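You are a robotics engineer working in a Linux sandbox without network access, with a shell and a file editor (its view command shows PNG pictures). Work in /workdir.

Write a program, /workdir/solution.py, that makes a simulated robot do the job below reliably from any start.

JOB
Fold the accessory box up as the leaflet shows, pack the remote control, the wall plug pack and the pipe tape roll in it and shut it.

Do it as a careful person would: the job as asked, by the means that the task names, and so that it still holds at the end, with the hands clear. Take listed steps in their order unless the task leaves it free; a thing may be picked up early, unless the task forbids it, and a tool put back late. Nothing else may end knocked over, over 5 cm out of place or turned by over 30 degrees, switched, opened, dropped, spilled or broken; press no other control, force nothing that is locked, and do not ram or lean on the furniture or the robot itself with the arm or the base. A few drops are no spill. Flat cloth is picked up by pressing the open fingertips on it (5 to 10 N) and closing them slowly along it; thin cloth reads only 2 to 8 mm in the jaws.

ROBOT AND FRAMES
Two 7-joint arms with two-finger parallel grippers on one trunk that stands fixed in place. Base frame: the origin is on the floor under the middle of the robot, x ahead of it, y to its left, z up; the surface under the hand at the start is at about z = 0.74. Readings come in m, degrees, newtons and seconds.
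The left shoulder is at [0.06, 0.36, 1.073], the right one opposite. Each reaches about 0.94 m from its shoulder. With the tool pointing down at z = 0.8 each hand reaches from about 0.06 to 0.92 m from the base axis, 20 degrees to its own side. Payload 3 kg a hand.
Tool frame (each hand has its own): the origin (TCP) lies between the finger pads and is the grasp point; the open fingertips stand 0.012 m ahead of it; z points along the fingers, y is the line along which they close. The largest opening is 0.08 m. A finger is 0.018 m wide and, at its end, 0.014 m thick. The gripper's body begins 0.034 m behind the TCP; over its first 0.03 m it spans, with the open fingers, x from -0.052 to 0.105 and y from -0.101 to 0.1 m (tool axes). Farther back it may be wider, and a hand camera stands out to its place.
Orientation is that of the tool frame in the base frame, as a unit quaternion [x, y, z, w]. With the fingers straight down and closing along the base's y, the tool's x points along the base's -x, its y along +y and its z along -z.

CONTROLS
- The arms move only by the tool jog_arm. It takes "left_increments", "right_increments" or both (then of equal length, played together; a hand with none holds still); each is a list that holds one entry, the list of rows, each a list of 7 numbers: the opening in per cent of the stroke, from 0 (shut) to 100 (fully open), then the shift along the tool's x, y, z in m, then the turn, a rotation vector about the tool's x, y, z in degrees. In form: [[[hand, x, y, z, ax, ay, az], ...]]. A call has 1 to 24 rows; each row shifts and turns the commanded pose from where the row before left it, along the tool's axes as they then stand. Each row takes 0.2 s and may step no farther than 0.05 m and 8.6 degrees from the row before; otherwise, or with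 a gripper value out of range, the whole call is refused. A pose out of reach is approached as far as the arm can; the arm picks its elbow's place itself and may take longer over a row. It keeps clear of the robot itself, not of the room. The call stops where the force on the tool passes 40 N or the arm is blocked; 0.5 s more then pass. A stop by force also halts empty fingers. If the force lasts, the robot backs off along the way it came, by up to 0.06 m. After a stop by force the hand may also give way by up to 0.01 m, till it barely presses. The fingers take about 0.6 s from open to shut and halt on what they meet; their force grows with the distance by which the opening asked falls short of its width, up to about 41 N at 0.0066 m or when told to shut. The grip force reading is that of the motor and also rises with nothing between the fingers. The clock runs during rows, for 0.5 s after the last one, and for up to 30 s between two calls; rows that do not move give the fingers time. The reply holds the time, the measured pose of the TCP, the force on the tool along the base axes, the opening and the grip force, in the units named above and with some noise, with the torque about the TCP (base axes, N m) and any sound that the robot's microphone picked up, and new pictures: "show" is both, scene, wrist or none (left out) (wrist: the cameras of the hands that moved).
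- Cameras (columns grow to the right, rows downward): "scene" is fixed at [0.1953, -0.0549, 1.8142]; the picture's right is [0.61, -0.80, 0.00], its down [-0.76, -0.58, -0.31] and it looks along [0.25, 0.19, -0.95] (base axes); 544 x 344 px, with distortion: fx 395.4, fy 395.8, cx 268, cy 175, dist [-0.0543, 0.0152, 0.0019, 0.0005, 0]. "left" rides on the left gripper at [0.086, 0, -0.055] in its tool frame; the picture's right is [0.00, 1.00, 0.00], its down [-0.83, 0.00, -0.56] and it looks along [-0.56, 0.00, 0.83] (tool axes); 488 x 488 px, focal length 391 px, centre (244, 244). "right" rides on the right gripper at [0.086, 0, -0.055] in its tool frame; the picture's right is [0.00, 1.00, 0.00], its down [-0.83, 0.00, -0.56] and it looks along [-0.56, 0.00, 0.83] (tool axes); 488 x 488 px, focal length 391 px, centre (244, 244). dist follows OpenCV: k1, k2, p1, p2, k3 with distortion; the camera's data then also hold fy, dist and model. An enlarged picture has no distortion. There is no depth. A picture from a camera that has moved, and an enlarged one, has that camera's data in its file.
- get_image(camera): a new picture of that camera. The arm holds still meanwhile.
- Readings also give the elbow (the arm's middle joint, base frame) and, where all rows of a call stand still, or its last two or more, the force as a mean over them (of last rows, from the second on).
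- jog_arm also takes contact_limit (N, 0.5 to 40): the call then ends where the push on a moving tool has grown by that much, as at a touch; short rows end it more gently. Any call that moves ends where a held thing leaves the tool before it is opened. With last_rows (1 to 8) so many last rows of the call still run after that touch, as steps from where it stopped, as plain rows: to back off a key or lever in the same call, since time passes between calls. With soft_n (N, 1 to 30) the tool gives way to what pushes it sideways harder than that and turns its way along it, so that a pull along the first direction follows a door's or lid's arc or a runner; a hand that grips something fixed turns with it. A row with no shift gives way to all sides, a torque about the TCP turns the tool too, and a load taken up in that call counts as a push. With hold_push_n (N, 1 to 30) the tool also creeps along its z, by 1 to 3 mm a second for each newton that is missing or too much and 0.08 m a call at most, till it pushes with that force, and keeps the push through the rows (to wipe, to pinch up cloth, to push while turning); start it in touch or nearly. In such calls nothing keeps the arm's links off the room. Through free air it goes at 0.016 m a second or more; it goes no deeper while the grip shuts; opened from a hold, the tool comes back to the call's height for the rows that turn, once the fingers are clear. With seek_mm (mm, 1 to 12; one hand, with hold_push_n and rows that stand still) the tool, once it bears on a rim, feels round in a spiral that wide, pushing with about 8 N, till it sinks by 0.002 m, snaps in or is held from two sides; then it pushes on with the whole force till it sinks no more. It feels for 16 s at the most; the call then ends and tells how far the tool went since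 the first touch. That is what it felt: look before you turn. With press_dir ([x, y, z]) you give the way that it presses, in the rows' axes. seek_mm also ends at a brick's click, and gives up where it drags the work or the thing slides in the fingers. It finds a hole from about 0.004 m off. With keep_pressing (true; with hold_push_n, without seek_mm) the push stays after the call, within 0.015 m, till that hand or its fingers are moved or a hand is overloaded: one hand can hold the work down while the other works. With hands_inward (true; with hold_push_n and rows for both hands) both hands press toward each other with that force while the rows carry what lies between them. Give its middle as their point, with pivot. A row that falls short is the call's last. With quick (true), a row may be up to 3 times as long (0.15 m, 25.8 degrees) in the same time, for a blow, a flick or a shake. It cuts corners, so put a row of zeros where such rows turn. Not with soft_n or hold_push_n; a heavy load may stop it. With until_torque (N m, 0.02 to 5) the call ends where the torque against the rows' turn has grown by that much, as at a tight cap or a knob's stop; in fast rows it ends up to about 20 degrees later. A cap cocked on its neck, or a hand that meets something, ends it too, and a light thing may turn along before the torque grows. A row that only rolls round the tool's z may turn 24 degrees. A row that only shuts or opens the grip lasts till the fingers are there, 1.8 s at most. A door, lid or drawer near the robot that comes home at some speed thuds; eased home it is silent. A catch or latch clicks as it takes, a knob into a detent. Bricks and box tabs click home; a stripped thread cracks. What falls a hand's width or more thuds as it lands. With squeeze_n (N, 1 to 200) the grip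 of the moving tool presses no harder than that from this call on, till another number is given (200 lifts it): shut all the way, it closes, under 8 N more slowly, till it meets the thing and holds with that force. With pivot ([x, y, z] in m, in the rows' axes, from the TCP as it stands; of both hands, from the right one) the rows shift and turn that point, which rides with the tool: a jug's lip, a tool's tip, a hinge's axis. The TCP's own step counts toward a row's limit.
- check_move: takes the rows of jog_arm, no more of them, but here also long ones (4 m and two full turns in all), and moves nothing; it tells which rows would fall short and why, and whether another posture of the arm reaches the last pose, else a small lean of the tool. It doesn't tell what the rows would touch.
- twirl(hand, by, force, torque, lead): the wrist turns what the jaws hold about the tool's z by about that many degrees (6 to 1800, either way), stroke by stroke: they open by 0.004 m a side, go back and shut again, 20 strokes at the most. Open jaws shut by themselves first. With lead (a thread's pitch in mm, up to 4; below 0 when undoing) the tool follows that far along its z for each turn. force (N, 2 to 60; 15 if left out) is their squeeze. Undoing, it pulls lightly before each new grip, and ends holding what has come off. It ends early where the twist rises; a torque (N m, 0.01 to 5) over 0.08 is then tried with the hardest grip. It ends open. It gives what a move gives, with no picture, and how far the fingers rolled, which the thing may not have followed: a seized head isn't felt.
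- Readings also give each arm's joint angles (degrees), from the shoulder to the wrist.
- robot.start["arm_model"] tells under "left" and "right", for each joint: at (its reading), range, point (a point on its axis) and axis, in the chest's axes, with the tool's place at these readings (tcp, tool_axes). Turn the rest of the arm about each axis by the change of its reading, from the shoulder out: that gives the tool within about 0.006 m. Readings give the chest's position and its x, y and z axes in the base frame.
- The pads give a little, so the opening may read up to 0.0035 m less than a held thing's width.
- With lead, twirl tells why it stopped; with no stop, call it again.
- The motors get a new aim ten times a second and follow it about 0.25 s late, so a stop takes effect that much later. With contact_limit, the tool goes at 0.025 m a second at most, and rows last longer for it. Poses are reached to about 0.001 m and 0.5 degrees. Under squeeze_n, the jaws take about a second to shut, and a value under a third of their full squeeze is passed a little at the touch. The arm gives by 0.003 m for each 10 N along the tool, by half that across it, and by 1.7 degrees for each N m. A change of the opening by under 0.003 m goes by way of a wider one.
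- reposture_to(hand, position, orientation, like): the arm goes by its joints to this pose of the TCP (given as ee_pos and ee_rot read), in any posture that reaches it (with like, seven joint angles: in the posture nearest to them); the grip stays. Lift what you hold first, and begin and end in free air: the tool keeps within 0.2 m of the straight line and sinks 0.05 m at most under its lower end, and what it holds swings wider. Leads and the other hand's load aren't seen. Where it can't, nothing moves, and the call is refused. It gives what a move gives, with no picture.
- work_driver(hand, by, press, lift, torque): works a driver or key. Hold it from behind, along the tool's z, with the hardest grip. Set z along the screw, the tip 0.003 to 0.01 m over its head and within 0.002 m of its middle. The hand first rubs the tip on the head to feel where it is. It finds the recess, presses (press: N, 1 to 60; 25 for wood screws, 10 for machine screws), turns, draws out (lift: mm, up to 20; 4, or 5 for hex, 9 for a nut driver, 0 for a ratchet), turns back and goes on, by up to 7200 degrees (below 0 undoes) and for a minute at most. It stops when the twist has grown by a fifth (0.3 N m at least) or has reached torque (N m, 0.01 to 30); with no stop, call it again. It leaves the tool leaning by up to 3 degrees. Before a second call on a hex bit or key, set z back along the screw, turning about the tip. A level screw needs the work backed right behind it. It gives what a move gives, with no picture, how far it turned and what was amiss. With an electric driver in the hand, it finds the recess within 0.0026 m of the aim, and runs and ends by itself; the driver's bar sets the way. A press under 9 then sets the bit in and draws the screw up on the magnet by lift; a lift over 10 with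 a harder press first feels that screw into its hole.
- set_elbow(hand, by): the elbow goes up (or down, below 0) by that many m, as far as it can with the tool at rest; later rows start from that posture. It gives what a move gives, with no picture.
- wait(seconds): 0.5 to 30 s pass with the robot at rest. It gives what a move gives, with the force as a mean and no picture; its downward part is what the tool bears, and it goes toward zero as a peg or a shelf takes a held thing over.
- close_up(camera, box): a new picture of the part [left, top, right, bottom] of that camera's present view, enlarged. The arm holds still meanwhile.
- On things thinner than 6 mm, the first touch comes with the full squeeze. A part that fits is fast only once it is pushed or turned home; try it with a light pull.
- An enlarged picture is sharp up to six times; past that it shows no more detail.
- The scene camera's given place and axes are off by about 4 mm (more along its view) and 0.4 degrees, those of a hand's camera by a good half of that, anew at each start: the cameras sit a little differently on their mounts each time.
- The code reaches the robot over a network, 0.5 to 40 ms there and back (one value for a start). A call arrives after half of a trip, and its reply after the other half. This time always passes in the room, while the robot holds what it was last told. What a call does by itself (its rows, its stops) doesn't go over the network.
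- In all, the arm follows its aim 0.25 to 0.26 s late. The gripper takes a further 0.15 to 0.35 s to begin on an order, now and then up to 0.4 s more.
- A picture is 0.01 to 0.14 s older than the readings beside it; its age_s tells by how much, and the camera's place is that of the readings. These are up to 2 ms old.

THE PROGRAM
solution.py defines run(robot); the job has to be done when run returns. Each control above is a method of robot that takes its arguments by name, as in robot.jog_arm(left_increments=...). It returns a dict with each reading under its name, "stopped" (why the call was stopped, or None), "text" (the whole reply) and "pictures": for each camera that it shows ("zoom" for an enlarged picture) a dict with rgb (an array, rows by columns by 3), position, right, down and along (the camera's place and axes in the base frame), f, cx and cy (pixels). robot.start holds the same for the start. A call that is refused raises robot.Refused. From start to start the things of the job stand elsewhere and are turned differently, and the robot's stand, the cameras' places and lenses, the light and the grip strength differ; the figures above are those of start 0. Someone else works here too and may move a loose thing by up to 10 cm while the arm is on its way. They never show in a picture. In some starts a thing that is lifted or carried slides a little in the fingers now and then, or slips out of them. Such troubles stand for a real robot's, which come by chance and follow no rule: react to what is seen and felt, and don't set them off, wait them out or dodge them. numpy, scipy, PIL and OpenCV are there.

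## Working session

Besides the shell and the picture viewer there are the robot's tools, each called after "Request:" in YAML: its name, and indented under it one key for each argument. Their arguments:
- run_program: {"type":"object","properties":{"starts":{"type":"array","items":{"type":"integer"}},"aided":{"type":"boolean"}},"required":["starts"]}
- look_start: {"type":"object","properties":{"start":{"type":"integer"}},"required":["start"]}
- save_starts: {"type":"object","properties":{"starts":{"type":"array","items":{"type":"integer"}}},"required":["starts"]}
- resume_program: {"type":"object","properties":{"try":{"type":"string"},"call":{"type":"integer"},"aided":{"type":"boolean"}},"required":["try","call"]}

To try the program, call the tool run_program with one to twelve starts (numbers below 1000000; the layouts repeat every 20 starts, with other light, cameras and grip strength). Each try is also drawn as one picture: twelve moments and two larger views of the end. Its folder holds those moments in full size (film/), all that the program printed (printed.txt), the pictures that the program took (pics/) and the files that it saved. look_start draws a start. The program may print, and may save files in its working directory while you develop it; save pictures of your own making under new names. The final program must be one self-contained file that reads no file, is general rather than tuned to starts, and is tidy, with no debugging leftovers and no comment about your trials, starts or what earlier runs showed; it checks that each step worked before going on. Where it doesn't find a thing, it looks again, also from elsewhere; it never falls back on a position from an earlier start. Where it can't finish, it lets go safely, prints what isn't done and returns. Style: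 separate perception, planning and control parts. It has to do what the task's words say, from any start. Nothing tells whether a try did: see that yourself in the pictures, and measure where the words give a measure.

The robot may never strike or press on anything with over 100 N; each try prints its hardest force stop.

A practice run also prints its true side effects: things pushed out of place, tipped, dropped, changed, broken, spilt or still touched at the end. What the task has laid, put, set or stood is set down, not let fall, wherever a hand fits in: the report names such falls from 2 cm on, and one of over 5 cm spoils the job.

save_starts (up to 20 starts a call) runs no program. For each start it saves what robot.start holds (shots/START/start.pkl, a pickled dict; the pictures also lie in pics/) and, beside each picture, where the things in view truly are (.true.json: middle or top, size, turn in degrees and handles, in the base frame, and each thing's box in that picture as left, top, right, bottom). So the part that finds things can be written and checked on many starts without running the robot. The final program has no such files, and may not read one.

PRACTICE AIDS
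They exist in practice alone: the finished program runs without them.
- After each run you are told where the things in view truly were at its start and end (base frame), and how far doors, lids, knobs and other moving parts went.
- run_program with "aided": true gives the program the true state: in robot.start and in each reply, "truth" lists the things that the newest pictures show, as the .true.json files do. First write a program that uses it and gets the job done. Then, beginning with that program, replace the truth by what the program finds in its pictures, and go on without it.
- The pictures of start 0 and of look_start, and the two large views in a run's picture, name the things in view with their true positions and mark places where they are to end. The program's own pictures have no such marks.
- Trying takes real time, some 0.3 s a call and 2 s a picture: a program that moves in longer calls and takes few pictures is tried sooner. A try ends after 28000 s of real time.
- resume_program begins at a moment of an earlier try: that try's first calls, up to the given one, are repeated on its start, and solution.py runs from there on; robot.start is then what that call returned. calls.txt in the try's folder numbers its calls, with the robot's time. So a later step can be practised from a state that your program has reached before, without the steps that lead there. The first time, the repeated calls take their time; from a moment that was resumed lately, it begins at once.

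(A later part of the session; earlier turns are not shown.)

```bash
cd /workdir; ls; ls dev dev/src; wc -l dev/src/*
```

```text
dev
pics
runs
shots
solution.py
start0
dev:
arms.py
e1.py
e10.py
e11.py
e12.py
e13.py
e14.py
e15.py
e16.py
e17.py
e2.py
e3.py
e4.py
e5.py
e6.py
e7.py
e8.py
e9.py
fake.py
kin.py
last.sh
layouts.py
lib0.py
mk.sh
mont.py
opt.py
post.py
rect.py
src
t.py
x.py

dev/src:
10_geometry.py
20_truth.py
40_control.py
50_fold.py
   92 dev/src/10_geometry.py
   56 dev/src/20_truth.py
  161 dev/src/40_control.py
  573 dev/src/50_fold.py
  882 total
```

```bash
cd /workdir/dev; cat src/10_geometry.py src/20_truth.py src/40_control.py
```

```text
"""Folds a roll-end mailer box from its blank, packs three accessories in it and shuts it.

Plans are written in the box frame, in millimetres and degrees: the origin lies on the table under the
middle of the box's base, u runs toward the lid, v to the left and w up.
"""
from collections import namedtuple

import cv2
import numpy as np
from scipy.optimize import least_squares
from scipy.spatial.transform import Rotation

# ======================================================================================================
# Geometry
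# ======================================================================================================

LEFT, RIGHT = 1, -1
HAND = {LEFT: 'left', RIGHT: 'right'}
TIP_AHEAD = 0.012

HALF_DEPTH = 61.5
HALF_WIDTH = 103.3
WALL = 62.0
MID_CARD = 1.5
SPRING_BACK = 31.0

Pose = namedtuple('Pose', 'position axes opening')


class Failed(Exception):
    """A step could not be done."""


def vec(*values):
    return np.array(values, float)


def turn(axis, degrees):
    return Rotation.from_euler(axis, degrees, degrees=True).as_matrix()


def sin(degrees):
    return np.sin(np.radians(degrees))


def cos(degrees):
    return np.cos(np.radians(degrees))


def wrap(degrees, period=360.0):
    return (degrees + period / 2) % period - period / 2


def steps(first, last, step):
    """Evenly spaced values after first, up to and including last."""
    count = max(1, int(np.ceil(abs(last - first) / step)))
    return np.linspace(first, last, count + 1)[1:]


def attitude(side, spin=0.0, out=0.0, away=0.0, swing=0.0):
    """Tool axes of a hand that points down with its camera toward the robot, then is turned.

    spin rolls the camera toward the hand's own side, out leans the wrist to that side, away leans it away
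    from the robot, and swing turns the leaning hand about the vertical in the same sense as spin.
    """
    return (turn('z', -side * swing) @ turn('y', away) @ turn('x', -side * out) @ turn('z', -side * spin)
            @ np.diag([-1.0, 1.0, -1.0]))


class Frame:
    """A level frame on the table."""

    def __init__(self, origin, yaw):
        self.origin = np.array(origin, float)
        self.yaw = float(yaw)
        self.axes = turn('z', yaw)

    def to_world(self, points):
        return self.origin + np.asarray(points, float) @ self.axes.T / 1000

    def to_local(self, points):
        return (np.asarray(points, float) - self.origin) @ self.axes * 1000

    def shifted(self, u=0.0, v=0.0, w=0.0, yaw=0.0):
        return Frame(self.to_world((u, v, w)), self.yaw + yaw)

    def pose(self, tip, axes, opening=None):
        """The tool pose that has the middle between the fingertips at tip; opening is in mm."""
        axes = self.axes @ axes
        return Pose(self.to_world(tip) - TIP_AHEAD * axes[:, 2], axes, opening)


JOINTS = True
QUIET = ()


class Eyes:
    """DEV stub: answers from the aided truth."""

    def __init__(self, arms):
        self.arms = arms
        self.known = {}
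        self.table = 0.74

    def things(self):
        t = self.arms.reply.get('truth') or []
        if isinstance(t, dict):
            t = t.get('things', t)
        now = {x['name'].replace('accessory box ', ''): x for x in t}
        self.known.update(now)
        return now

    def box(self):
        T = self.things()
        b = self.known['accessory box']
        yaw = b['yaw'] + 90
        for name, extra in (('left outer wall', 0), ('right outer wall', 180), ('back wall', 90), ('front wall', -90)):
            if name in T:
                yaw = np.degrees(np.arctan2(T[name]['axis'][1], T[name]['axis'][0])) + extra
                break
        return Frame([*b['centre'][:2], self.table], wrap(yaw))

    def item(self, name):
        self.things()
        t = self.known[name]
        return Frame([*t['centre'][:2], self.table], t['yaw'] if 'roll' not in name else 90)

    def angle(self, name):
        self.things()
        return self.known[name]['now']

    def log(self, tag, frame, *sides):
        T = self.things()
        short = lambda k: ''.join(w[0] for w in k.split())
        b = T.get('accessory box')
        text = f"{self.arms.reply['time']:6.1f} {tag}"
        if b:
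            text += ' box ' + str(np.round(frame.to_local(b['centre'])).astype(int).tolist()) + f" y{wrap(self.box().yaw - frame.yaw):.1f}" + (f" t{b['tilt']}" if b['tilt'] else '')
        text += ' ' + ' '.join(f"{short(k)}={v['now']:.0f}" for k, v in sorted(T.items()) if 'now' in v and abs(v['now']) > 1.5 and short(k) not in QUIET)
        for k in ('remote control', 'wall plug pack', 'pipe tape roll'):
            if k in T and np.abs(frame.to_local(T[k]['centre'])).max() < 150:
                text += f" {short(k)}{np.round(frame.to_local(T[k]['centre'])).astype(int).tolist()}y{T[k]['yaw']:.0f}"
        for s in sides:
            text += f" | {HAND[s][0]} {np.round(self.arms.tip(s, frame), 1).tolist()} F{np.round(self.arms.force(s, frame)).astype(int).tolist()} o{self.arms.width(s):.1f}"
            if JOINTS: text += ' q' + ','.join(f'{x:.0f}' for x in self.arms.reply[HAND[s] + '_joint angles'])
        print(text)


# ======================================================================================================
# Control
# ======================================================================================================

ROW_TIME = 0.2
ROWS_PER_CALL = 24
FULL_OPENING = 80.0
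YIELD = 0.45            # mm that a hand gives for each newton
FAST, STEADY, SLOW, CREEP = 220.0, 80.0, 25.0, 4.5


class Stopped(Failed):
    """A move ended before its last pose."""


class Slipped(Stopped):
    """A move ended because the jaws lost what they had."""


def solve_joints(model, chest, pose, seed):
    """Joint angles near the seed at which an arm has its tool at the pose; all in degrees."""
    points, axes = np.array(model['point']) + chest, np.array(model['axis'])
    low, high = (np.array(model['range']) + (3, -3)).T
    joints = np.array(seed, float)
    for _ in range(100):
        rotation, offset, lines = np.eye(3), np.zeros(3), []
        for point, axis, angle in zip(points, axes, joints - model['at']):
            lines.append((rotation @ point + offset, rotation @ axis))
            step = Rotation.from_rotvec(axis * angle, degrees=True).as_matrix()
            rotation, offset = rotation @ step, offset + rotation @ (point - step @ point)
        tcp = rotation @ (model['tcp'] + chest) + offset
        askew = Rotation.from_matrix(pose.axes @ (rotation @ np.transpose(model['tool_axes'])).T).as_rotvec()
        error = np.r_[pose.position - tcp, 0.3 * askew]
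        if np.linalg.norm(error) < 3e-4:
            break
        jacobian = np.array([np.r_[np.cross(axis, tcp - point), 0.3 * axis] for point, axis in lines]).T
        change = np.degrees(jacobian.T @ np.linalg.solve(jacobian @ jacobian.T + 1e-4 * np.eye(6), error))
        joints = np.clip(joints + change * min(1.0, 17.0 / np.abs(change).max()), low, high)
    return joints


class Arms:
    """Moves both hands through absolute poses and keeps the newest readings."""

    def __init__(self, robot):
        self.robot = robot
        self.reply = robot.start
        self.models = robot.start['arm_model']
        self.aim = {}
        self.clicked = False
        for side in HAND:
            self.aim[side] = self.measured(side)

    def measured(self, side):
        name = HAND[side]
        return Pose(np.array(self.reply[name + '_ee_pos']),
                    Rotation.from_quat(self.reply[name + '_ee_rot']).as_matrix(), self.width(side))

    def width(self, side):
        return 1000 * self.reply[HAND[side] + '_gripper_width']

    def force(self, side, frame):
        """The force on the tool along the frame's axes."""
        return np.array(self.reply[HAND[side] + '_ft_force']) @ frame.axes

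    def tip(self, side, frame):
        pose = self.measured(side)
        return frame.to_local(pose.position + TIP_AHEAD * pose.axes[:, 2])

    def aimed_tip(self, side, frame):
        pose = self.aim[side]
        return frame.to_local(pose.position + TIP_AHEAD * pose.axes[:, 2])

    def move(self, paths, speed=FAST, turn_rate=42.0, **options):
        """Plays the paths (a pose or a list of poses for each side) together; speed is in mm/s."""
        paths = {side: [path] if isinstance(path, Pose) else list(path) for side, path in paths.items()}
        track = self._interpolate(paths, speed * ROW_TIME / 1000, turn_rate * ROW_TIME)
        for first in range(0, len(track), ROWS_PER_CALL):
            rows = {side: [] for side in paths}
            for poses in track[first:first + ROWS_PER_CALL]:
                for side, pose in poses.items():
                    rows[side].append(self._row(self.aim[side], pose))
                    self.aim[side] = pose
            self._take(self.robot.jog_arm(**{HAND[side] + '_increments': [rows[side]] for side in rows}, **options))
            self._check([side for side in paths if np.any(np.abs(np.array(rows[side])[:, 1:]) > 1e-9)])

    def insist(self, paths, *args, **options):
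        """A move of jaws that work on springy card, which may come and go between them."""
        for _ in range(3):
            try:
                return self.move(paths, *args, **options)
            except Slipped:
                paths = {side: path if isinstance(path, Pose) else path[-1] for side, path in paths.items()}
        return self.move(paths, *args, **options)

    def shift(self, side, frame, by, speed=SLOW, **options):
        aim = self.aim[side]
        self.insist({side: aim._replace(position=aim.position + frame.axes @ np.asarray(by, float) / 1000)},
                    speed, **options)

    def jaws(self, side, opening, rows=3, **options):
        self.insist({side: [self.aim[side]._replace(opening=opening)] * rows}, **options)

    def settle(self, side, frame, tip, speed=SLOW):
        """Takes out what a free hand's fingertips are off the given place."""
        self.shift(side, frame, np.asarray(tip, float) - self.tip(side, frame), speed)

    def reposture(self, side, pose, seed):
        like = solve_joints(self.models[HAND[side]], np.array(self.reply['chest position']), pose, seed)
        self._take(self.robot.reposture_to(hand=HAND[side], position=pose.position.tolist(), like=like.tolist(),
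                                           orientation=Rotation.from_matrix(pose.axes).as_quat().tolist()))
        self.aim[side] = pose._replace(opening=self.aim[side].opening)
        self._check([side])

    def rest(self, seconds=0.5):
        self._take(self.robot.wait(seconds=seconds))

    def _take(self, reply):
        self.reply = reply
        self.clicked = self.clicked or 'click' in reply['text']

    def _check(self, sides):
        """Raises Stopped where the call was stopped or a hand is farther off than its load explains."""
        if self.reply['stopped']:
            for side in HAND:
                self.aim[side] = self.measured(side)._replace(opening=self.aim[side].opening)
            raise (Slipped if 'left the tool' in self.reply['stopped'] else Stopped)(self.reply['stopped'])
        for side in sides:
            now, aim = self.measured(side), self.aim[side]
            load = np.linalg.norm(self.reply[HAND[side] + '_ft_force'])
            off = 1000 * np.linalg.norm(now.position - aim.position)
            askew = np.degrees(Rotation.from_matrix(now.axes.T @ aim.axes).magnitude())
            if off > 4.0 + 0.7 * load or askew > 4.0:
                self.aim[side] = now._replace(opening=aim.opening)
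                raise Stopped(f'the {HAND[side]} hand fell short by {off:.0f} mm and {askew:.0f} degrees')

    def _interpolate(self, paths, stride, swing):
        last = {side: self.aim[side] for side in paths}
        track = []
        for index in range(max(map(len, paths.values()))):
            goals = {side: path[min(index, len(path) - 1)] for side, path in paths.items()}
            turns = {side: Rotation.from_matrix(last[side].axes.T @ goal.axes).as_rotvec()
                     for side, goal in goals.items()}
            length = max(max(np.linalg.norm(goal.position - last[side].position) / stride,
                             np.degrees(np.linalg.norm(turns[side])) / swing) for side, goal in goals.items())
            count = max(1, int(np.ceil(length - 1e-6)))
            for share in np.arange(1, count + 1) / count:
                track.append({side: Pose(last[side].position + share * (goal.position - last[side].position),
                                         last[side].axes @ Rotation.from_rotvec(share * turns[side]).as_matrix(),
                                         last[side].opening if goal.opening is None else goal.opening)
                              for side, goal in goals.items()})
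            last = track[-1]
        return track

    @staticmethod
    def _row(before, after):
        shift = before.axes.T @ (after.position - before.position)
        swing = Rotation.from_matrix(before.axes.T @ after.axes).as_rotvec(degrees=True)
        return [float(np.clip(100 * after.opening / FULL_OPENING, 0, 100)), *shift.tolist(), *swing.tolist()]
```

```bash
cd /workdir/dev; sed -n 1,300p src/50_fold.py
```

```text
# ======================================================================================================
# The job
# ======================================================================================================

LID_CREASE = vec(66.9, 0, 63.3)
LID, TUCK, WING_CREASE = 120.5, 56.5, 92.5
LID_UP, LID_WIDE = 85.0, 35.0
TUCK_AT = 45.0


def heading(slope):
    """The unit vector that rises from the u axis by the slope."""
    return vec(cos(slope), 0, sin(slope))


def tipped_back(point, pitch):
    """Where a point of the box is when the box is tipped back about the back wall's crease."""
    pivot = vec(HALF_DEPTH, 0, MID_CARD)
    return pivot + turn('y', pitch) @ (point - pivot)


def upright_posture(spin):
    return [20, 15, 10, 135, -5, 30, 40 - spin]


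class Job:
    def __init__(self, robot):
        self.arms = Arms(robot)
        self.eyes = Eyes(self.arms)
        self.box = None
        self.hold_at = {LEFT: HOLD_AT, RIGHT: -HOLD_AT}

    def tag(self, name):
        if type(self.arms.robot).__name__ == 'Fake':
            self.arms.robot.tag = name

    def log(self, tag, *sides):
        self.eyes.log(tag, self.box, *sides)

    def standby(self, side, spin=0.0, opening=None):
        return Frame((0.47, 0, self.eyes.table), 0).pose((0, side * 340, 260), attitude(side, spin), opening)

    def bear(self, side, wanted, within=2.5, speed=10.0, until_click=False):
        """Shifts a hand that is in touch till the force on it is the wanted one."""
        for _ in range(6):
            missing = np.asarray(wanted, float) - self.arms.force(side, self.box)
            if np.linalg.norm(missing) < within or until_click and self.arms.clicked:
                return True
            self.arms.shift(side, self.box, np.clip(-0.9 * YIELD * missing, -8, 8), speed)
        return False

    def pin(self, side, wanted):
        """Sets fingertips that hover 3 mm over the card down on it and loads them."""
        self.arms.shift(side, self.box, (0, 0, -4.5), CREEP)
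        if not self.bear(side, wanted):
            raise Failed(f'the {HAND[side]} hand finds no hold on the card')

    # -- front wall ------------------------------------------------------------------------------------

    def lift_front_wall(self, side):
        arms, other, v = self.arms, -side, side * 30.0
        box = self.box
        lifting = attitude(side, away=2)
        pinning = attitude(other, spin=-90, out=40, swing=45)
        self.tag('lift')
        arms.reposture(other, box.pose((40, other * 150, 200), pinning), [15, 20, 10, 120, 40, 60, 90])
        arms.move({side: box.pose((-138, v, 60), lifting, 0), other: box.pose((48, v, 60), pinning, 0)})
        arms.move({side: box.pose((-138, v, 5), lifting), other: box.pose((48, v, 12), pinning)}, STEADY)
        arms.settle(side, box, (-136, v, 2.0), 10)
        arms.settle(side, box, (-130.5, v, 1.0), CREEP)
        self.log('at edge', side, other)
        self.pin(other, (7, 0, 25))
        self.log('pinned', side, other)
        for _ in range(8):
            push = -arms.force(side, box)[0]
            if push > 16:
                break
            arms.shift(side, box, (np.clip((17 - push) * YIELD, 0.3, 2 if push < 3 else 4), 0, 0), 2 if push < 3 else 5)
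        self.log('loaded', side, other)
        self.box = box = box.shifted(u=arms.tip(side, box)[0] + HALF_DEPTH + WALL + 9)

        def edge(angle):
            return vec(-WALL * cos(angle) - sin(angle), 0, WALL * sin(angle) - cos(angle))
        reached = 0
        for angle in (8, 14, 20, 28, 37, 46, 54):
            inward = vec(cos(reached), 0, -sin(reached))
            push = -arms.force(side, box) @ inward
            arms.shift(side, box, edge(angle) - edge(reached) + inward * np.clip((17 - push) * 0.4, -2, 2), 10)
            reached = angle
            self.log(f'arc {angle}', side, other)
            if -arms.force(side, box)[0] < 1.5:
                raise Failed('the front wall slipped off the finger')
        arms.move({side: [box.pose((-138, v, 50), lifting), box.pose((-138, v, 10), lifting)]}, 50)
        self.log('backed', side, other)

        def pushing(angle):
            if angle <= 75:
                return box.pose((-HALF_DEPTH - WALL * cos(angle) - 10.5, v, WALL * sin(angle) - 14), lifting)
            axes = attitude(side, out=np.interp(angle, (75, 110), (0, 14)), away=np.interp(angle, (75, 120), (0, -8)))
            return box.pose((-HALF_DEPTH - 48 * cos(angle) - 10.5, v + side * np.interp(angle, (95, 120), (0, 12)),
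                             MID_CARD + 48 * sin(angle) + np.interp(angle, (75, 110), (0, 4))), axes)
        arms.move({side: [pushing(a) for a in steps(20, 120, 5)]}, 35)
        arms.rest(3.5)
        self.log('pushed', side, other)
        arms.move({side: [pushing(100), box.pose((-112, v, 50), lifting)]}, 50)
        arms.shift(other, box, arms.force(other, box) * YIELD + (0, 0, 3), 15)
        arms.move({side: box.pose((-120, side * 60, 130), lifting), other: box.pose((60, other * 120, 160), pinning)})
        self.log('front up')

    def holding(self, side, v, lean=0.0, crease=(-HALF_DEPTH, MID_CARD), reach=28.0, opening=None):
        """The pose of a hand that has the front wall in its jaws, the wall leaning away from the robot."""
        tip = (crease[0] + reach * sin(lean), v, crease[1] + reach * cos(lean))
        out = np.interp(abs(v), (HOLD_INSIDE_WING, HOLD_AT), (2, 7))
        return self.box.pose(tip, attitude(side, spin=90, out=out, away=lean), opening)

    def grip_front_wall(self, side, v, angle):
        arms, box = self.arms, self.box
        self.tag('grip')
        slant = -HALF_DEPTH - 45 * cos(angle)
        gap = 3 + 34 * abs(cos(angle))
        axes = attitude(side, spin=90, out=7)
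        arms.move({side: box.pose((slant, v, 110), axes, gap + 30)})
        arms.move({side: box.pose((slant, v, 29.5), axes)}, STEADY)
        arms.jaws(side, gap + 3, rows=2)
        arms.move({side: [box.pose((slant + (-HALF_DEPTH - slant) * k, v, 29.5), axes, gap * (1 - k))
                          for k in (0.25, 0.5, 0.75, 1, 1, 1)]})
        self.log('gripped', side)

    # -- back wall -------------------------------------------------------------------------------------

    def fold_back_wall(self, side, v, final=152.0):
        arms, box, other = self.arms, self.box, -side
        pinning = attitude(other, spin=180, away=20, out=12)
        self.tag('back pin')
        arms.reposture(other, box.pose((150, other * 160, 200), pinning), upright_posture(180))
        arms.move({other: [box.pose((114, other * 80, 60), pinning, 0)]})
        arms.move({other: [box.pose((114, other * 80, 11.5), pinning)]}, STEADY)
        self.pin(other, (0, 0, 16))
        self.log('pinned', side, other)

        def swung(angle, short=0.0, drawn=0.0):
            radius = 2 * HALF_DEPTH - short
            return self.holding(side, v, np.interp(angle, (90, 120, 130), (0, 30, 35)),
                                crease=(HALF_DEPTH - drawn - radius * cos(angle), MID_CARD + radius * sin(angle)))
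        self.tag('back swing')
        arms.move({side: [swung(a) for a in steps(0, 50, 5)]}, 60)
        self.log('50', side, other)
        arms.move({side: [swung(a, np.interp(a, (70, 100), (0, 5))) for a in steps(50, 100, 5)]}, 60)
        self.log('100', side, other)
        arms.shift(other, box, arms.force(other, box) * YIELD + (0, 0, 3), 15)
        self.log('unpinned', side, other)
        arms.move({other: [box.pose((150, other * 80, 40), pinning), box.pose((200, other * 200, 120), pinning),
                           box.pose((200, other * 330, 200), pinning)]})
        self.tag('back over')
        arms.move({side: [swung(a, np.interp(a, (112, 128), (5, 1))) for a in steps(100, 128, 4)]}, 50)
        self.log('128', side)
        reached = 128
        for a in (136, 144, final):
            arms.move({side: [swung(x, 0) for x in steps(reached, a, 4)]}, 30)
            reached = a
            self.log(f'over {a}', side)
            if np.linalg.norm(arms.force(side, box)) > 22:
                break
        arms.rest(6)
        self.log('over', side)
        self.tag('back return')
        arms.move({side: [swung(a, 0, np.interp(a, (100, 135), (25, 0))) for a in steps(reached, 0, 6)]}, STEADY)
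        self.box = box.shifted(u=-25)
        self.log('returned', side)

    def drag(self, side, v, goal):
        """Slides the box over the table by its front wall."""
        self.tag('drag')
        self.box = goal
        self.arms.move({side: self.holding(side, v)}, STEADY, turn_rate=20)
        self.log('dragged', side)

    def overfold_front_wall(self, side, v, lean=24.0):
        arms = self.arms
        self.tag('front over')
        arms.move({side: [self.holding(side, v, a) for a in steps(0, lean, 4)]})
        arms.rest(3)
        self.log('over', side)
        arms.move({side: [self.holding(side, v, a) for a in steps(lean, 0, 8)]})
        self.log('back', side)

    def swap_holder(self, side):
        """The given hand takes the front wall over from the other one."""
        self.tag('swap')
        self.take_front_wall(side)
        self.log('both', side, -side)
        self.leave_front_wall(-side)
        self.log('swapped', side)

    # -- ears ------------------------------------------------------------------------------------------

    def peg(self, side, place, axes):
        """The pose of an open hand that has the tip of its inner finger at the place."""
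        return self.box.pose(np.asarray(place, float) + side * 47 * axes[:, 1], axes, FULL_OPENING)

    def fold_front_ear(self, side, final=163.0):
        arms, axes = self.arms, attitude(side)
        self.tag('front ear')

        def pushing(angle, height=36.0):
            off = 9 * abs(cos(angle)) + 7 * abs(sin(angle)) + MID_CARD
            return self.peg(side, (-HALF_DEPTH + 40 * sin(angle) - off * cos(angle),
                                   side * (EAR_CREASE + 40 * cos(angle) + off * sin(angle)), height), axes)
        arms.reposture(side, pushing(-12, 150), FRONT_EAR_POSTURE)
        arms.move({side: [pushing(-12, 110), pushing(-12)]})
        arms.move({side: [pushing(a) for a in steps(-12, final, 10)]}, 50)
        arms.rest(3.5)
        self.log('front ear', side, -side)
        arms.move({side: [pushing(a) for a in steps(final, 70, 20)] + [pushing(70, 100)]}, STEADY)
        self.log('left it')

    def tipped(self, side, pitch, press=0.0):
        """The pose in which the holding hand has tipped the box back about the back wall's crease."""
        return self.holding(side, self.hold_at[side], pitch, crease=(HALF_DEPTH - 2 * HALF_DEPTH * cos(pitch),
                                                                 MID_CARD + 2 * HALF_DEPTH * sin(pitch) - press))

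    def fold_back_ear(self, side, final=160.0, pitch=8.0):
        arms, other = self.arms, -side
        self.tag('back ear')
        lean = 90 - self.eyes.angle('back wall') + pitch

        def pushing(angle, out=0.0):
            def blend(*values):
                return np.interp(angle, (-20, 10, 45, 75, 105, 135), values)
            axes = attitude(side, spin=blend(97, 78, 50, 22, 0, -3), out=blend(31, 28, 24, 19, 5, 0),
                            away=blend(0, -5, -11, -10, -10, -5))
            radius, off, height = blend(42, 40, 41, 44, 44, 41), blend(14, 15, 15, 13, 12, 11), blend(35, 32, 31, 32, 32, 35)
            ahead = radius * sin(angle) - off * cos(angle)
            place = vec(HALF_DEPTH + height * sin(lean) - ahead * cos(lean),
                        side * (EAR_CREASE + radius * cos(angle) + off * sin(angle)),
                        height * cos(lean) + ahead * sin(lean))
            return self.peg(side, place + (0, side * out, out / 2), axes)
        arms.reposture(side, pushing(-20, 90), BACK_EAR_POSTURE)
        arms.move({side: pushing(-20), other: self.tipped(other, pitch)})
        arms.move({side: [pushing(a) for a in steps(-20, 80, 8)]}, 50)
        self.log('back ear 80', side, -side)
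        arms.move({side: [pushing(a) for a in steps(80, final, 8)]}, 50)
        arms.rest(3.5)
        self.log('back ear', side, -side)
        arms.move({side: [pushing(110), self.peg(side, (12, side * 128, 50), attitude(side, away=-5)),
                          self.peg(side, (0, side * 180, 120), attitude(side))]}, STEADY)
        arms.move({other: [self.tipped(other, a) for a in steps(pitch, 0, 8)]}, STEADY)
        self.log('left it')

    def fold_ears(self, side):
        self.fold_front_ear(side)
        self.fold_back_ear(side)

    # -- side walls ------------------------------------------------------------------------------------

    def lifting(self, side, angle):
        """The pose of a shut hand that bears the side flap's edge without sliding along it."""
        def blend(*values):
            return np.interp(angle, (45, 60, 72, 85), values)
        tip = (blend(-47, -40, -20, 0), side * (HALF_WIDTH + FLAP_REACH * cos(angle) + blend(2, -2, 9, 22.5)),
               MID_CARD + FLAP_REACH * sin(angle) - blend(13.5, 23, 33, 34))
        return self.box.pose(tip, attitude(side, spin=blend(90, 90, 48, 0), out=blend(28, 28, 22, 15)), 0)

    def raise_side_wall(self, side, straighten):
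        arms, box, other = self.arms, self.box, -side
        self.tag('raise side')
        axes = attitude(side, spin=90, out=28)
        beside = box.pose((-47, side * 256, 30), axes, 0)
        arms.reposture(side, box.pose((-47, side * 270, 130), axes), RAISING_POSTURE)
        arms.move({side: beside, other: [self.tipped(other, a) for a in steps(0, 40, 8)]}, STEADY * 2)
        arms.move({side: self.lifting(side, 17.5)}, STEADY)
        self.log('under', side, other)
        arms.move({other: [self.tipped(other, a) for a in steps(40, 0, 8)]}, 60)
        arms.move({other: self.tipped(other, 0, 5)}, 10)
        self.log('down', side, other)
        arms.move({side: [self.lifting(side, a) for a in steps(17.5, 60, 6)]}, 60)
        self.log('60', side, other)
        if straighten:
            self.tag('nudge')

            def behind(angle, v=126.0):
                return box.pose((HALF_DEPTH + 138 * cos(angle) + 28, side * v, 138 * sin(angle)), axes)
            arms.move({side: [self.lifting(side, 45), self.lifting(side, 30), box.pose((-47, side * 265, 70), axes),
                              box.pose((0, side * 255, 150), axes), behind(60, 190), behind(60)]})
            arms.move({side: [behind(a) for a in steps(60, 97, 8)]}, STEADY)
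            self.log('nudged', side)
            arms.move({side: [behind(70), behind(70, 190)]}, STEADY)
            arms.move({side: [box.pose((0, side * 255, 150), axes), box.pose((-47, side * 265, 70), axes), beside, self.lifting(side, 17.5)]})
            self.log('back', side)
            arms.move({side: [self.lifting(side, a) for a in steps(17.5, 60, 6)]}, 60)
            self.tag('raise side')
        arms.move({side: [self.lifting(side, a) for a in steps(60, 85, 3)]}, 60)
        self.log('raised', side, other)

    def straddling(self, side, inner, opening, lean):
        """The pose of a hand whose inner finger has the lower edge of its pad at inner, given as (|v|, w)."""
        axes = attitude(side, out=lean)
        return self.box.pose(vec(0, side * inner[0], inner[1]) + side * opening / 2 * axes[:, 1], axes, opening)

    def roll_inner_wall(self, side):
```

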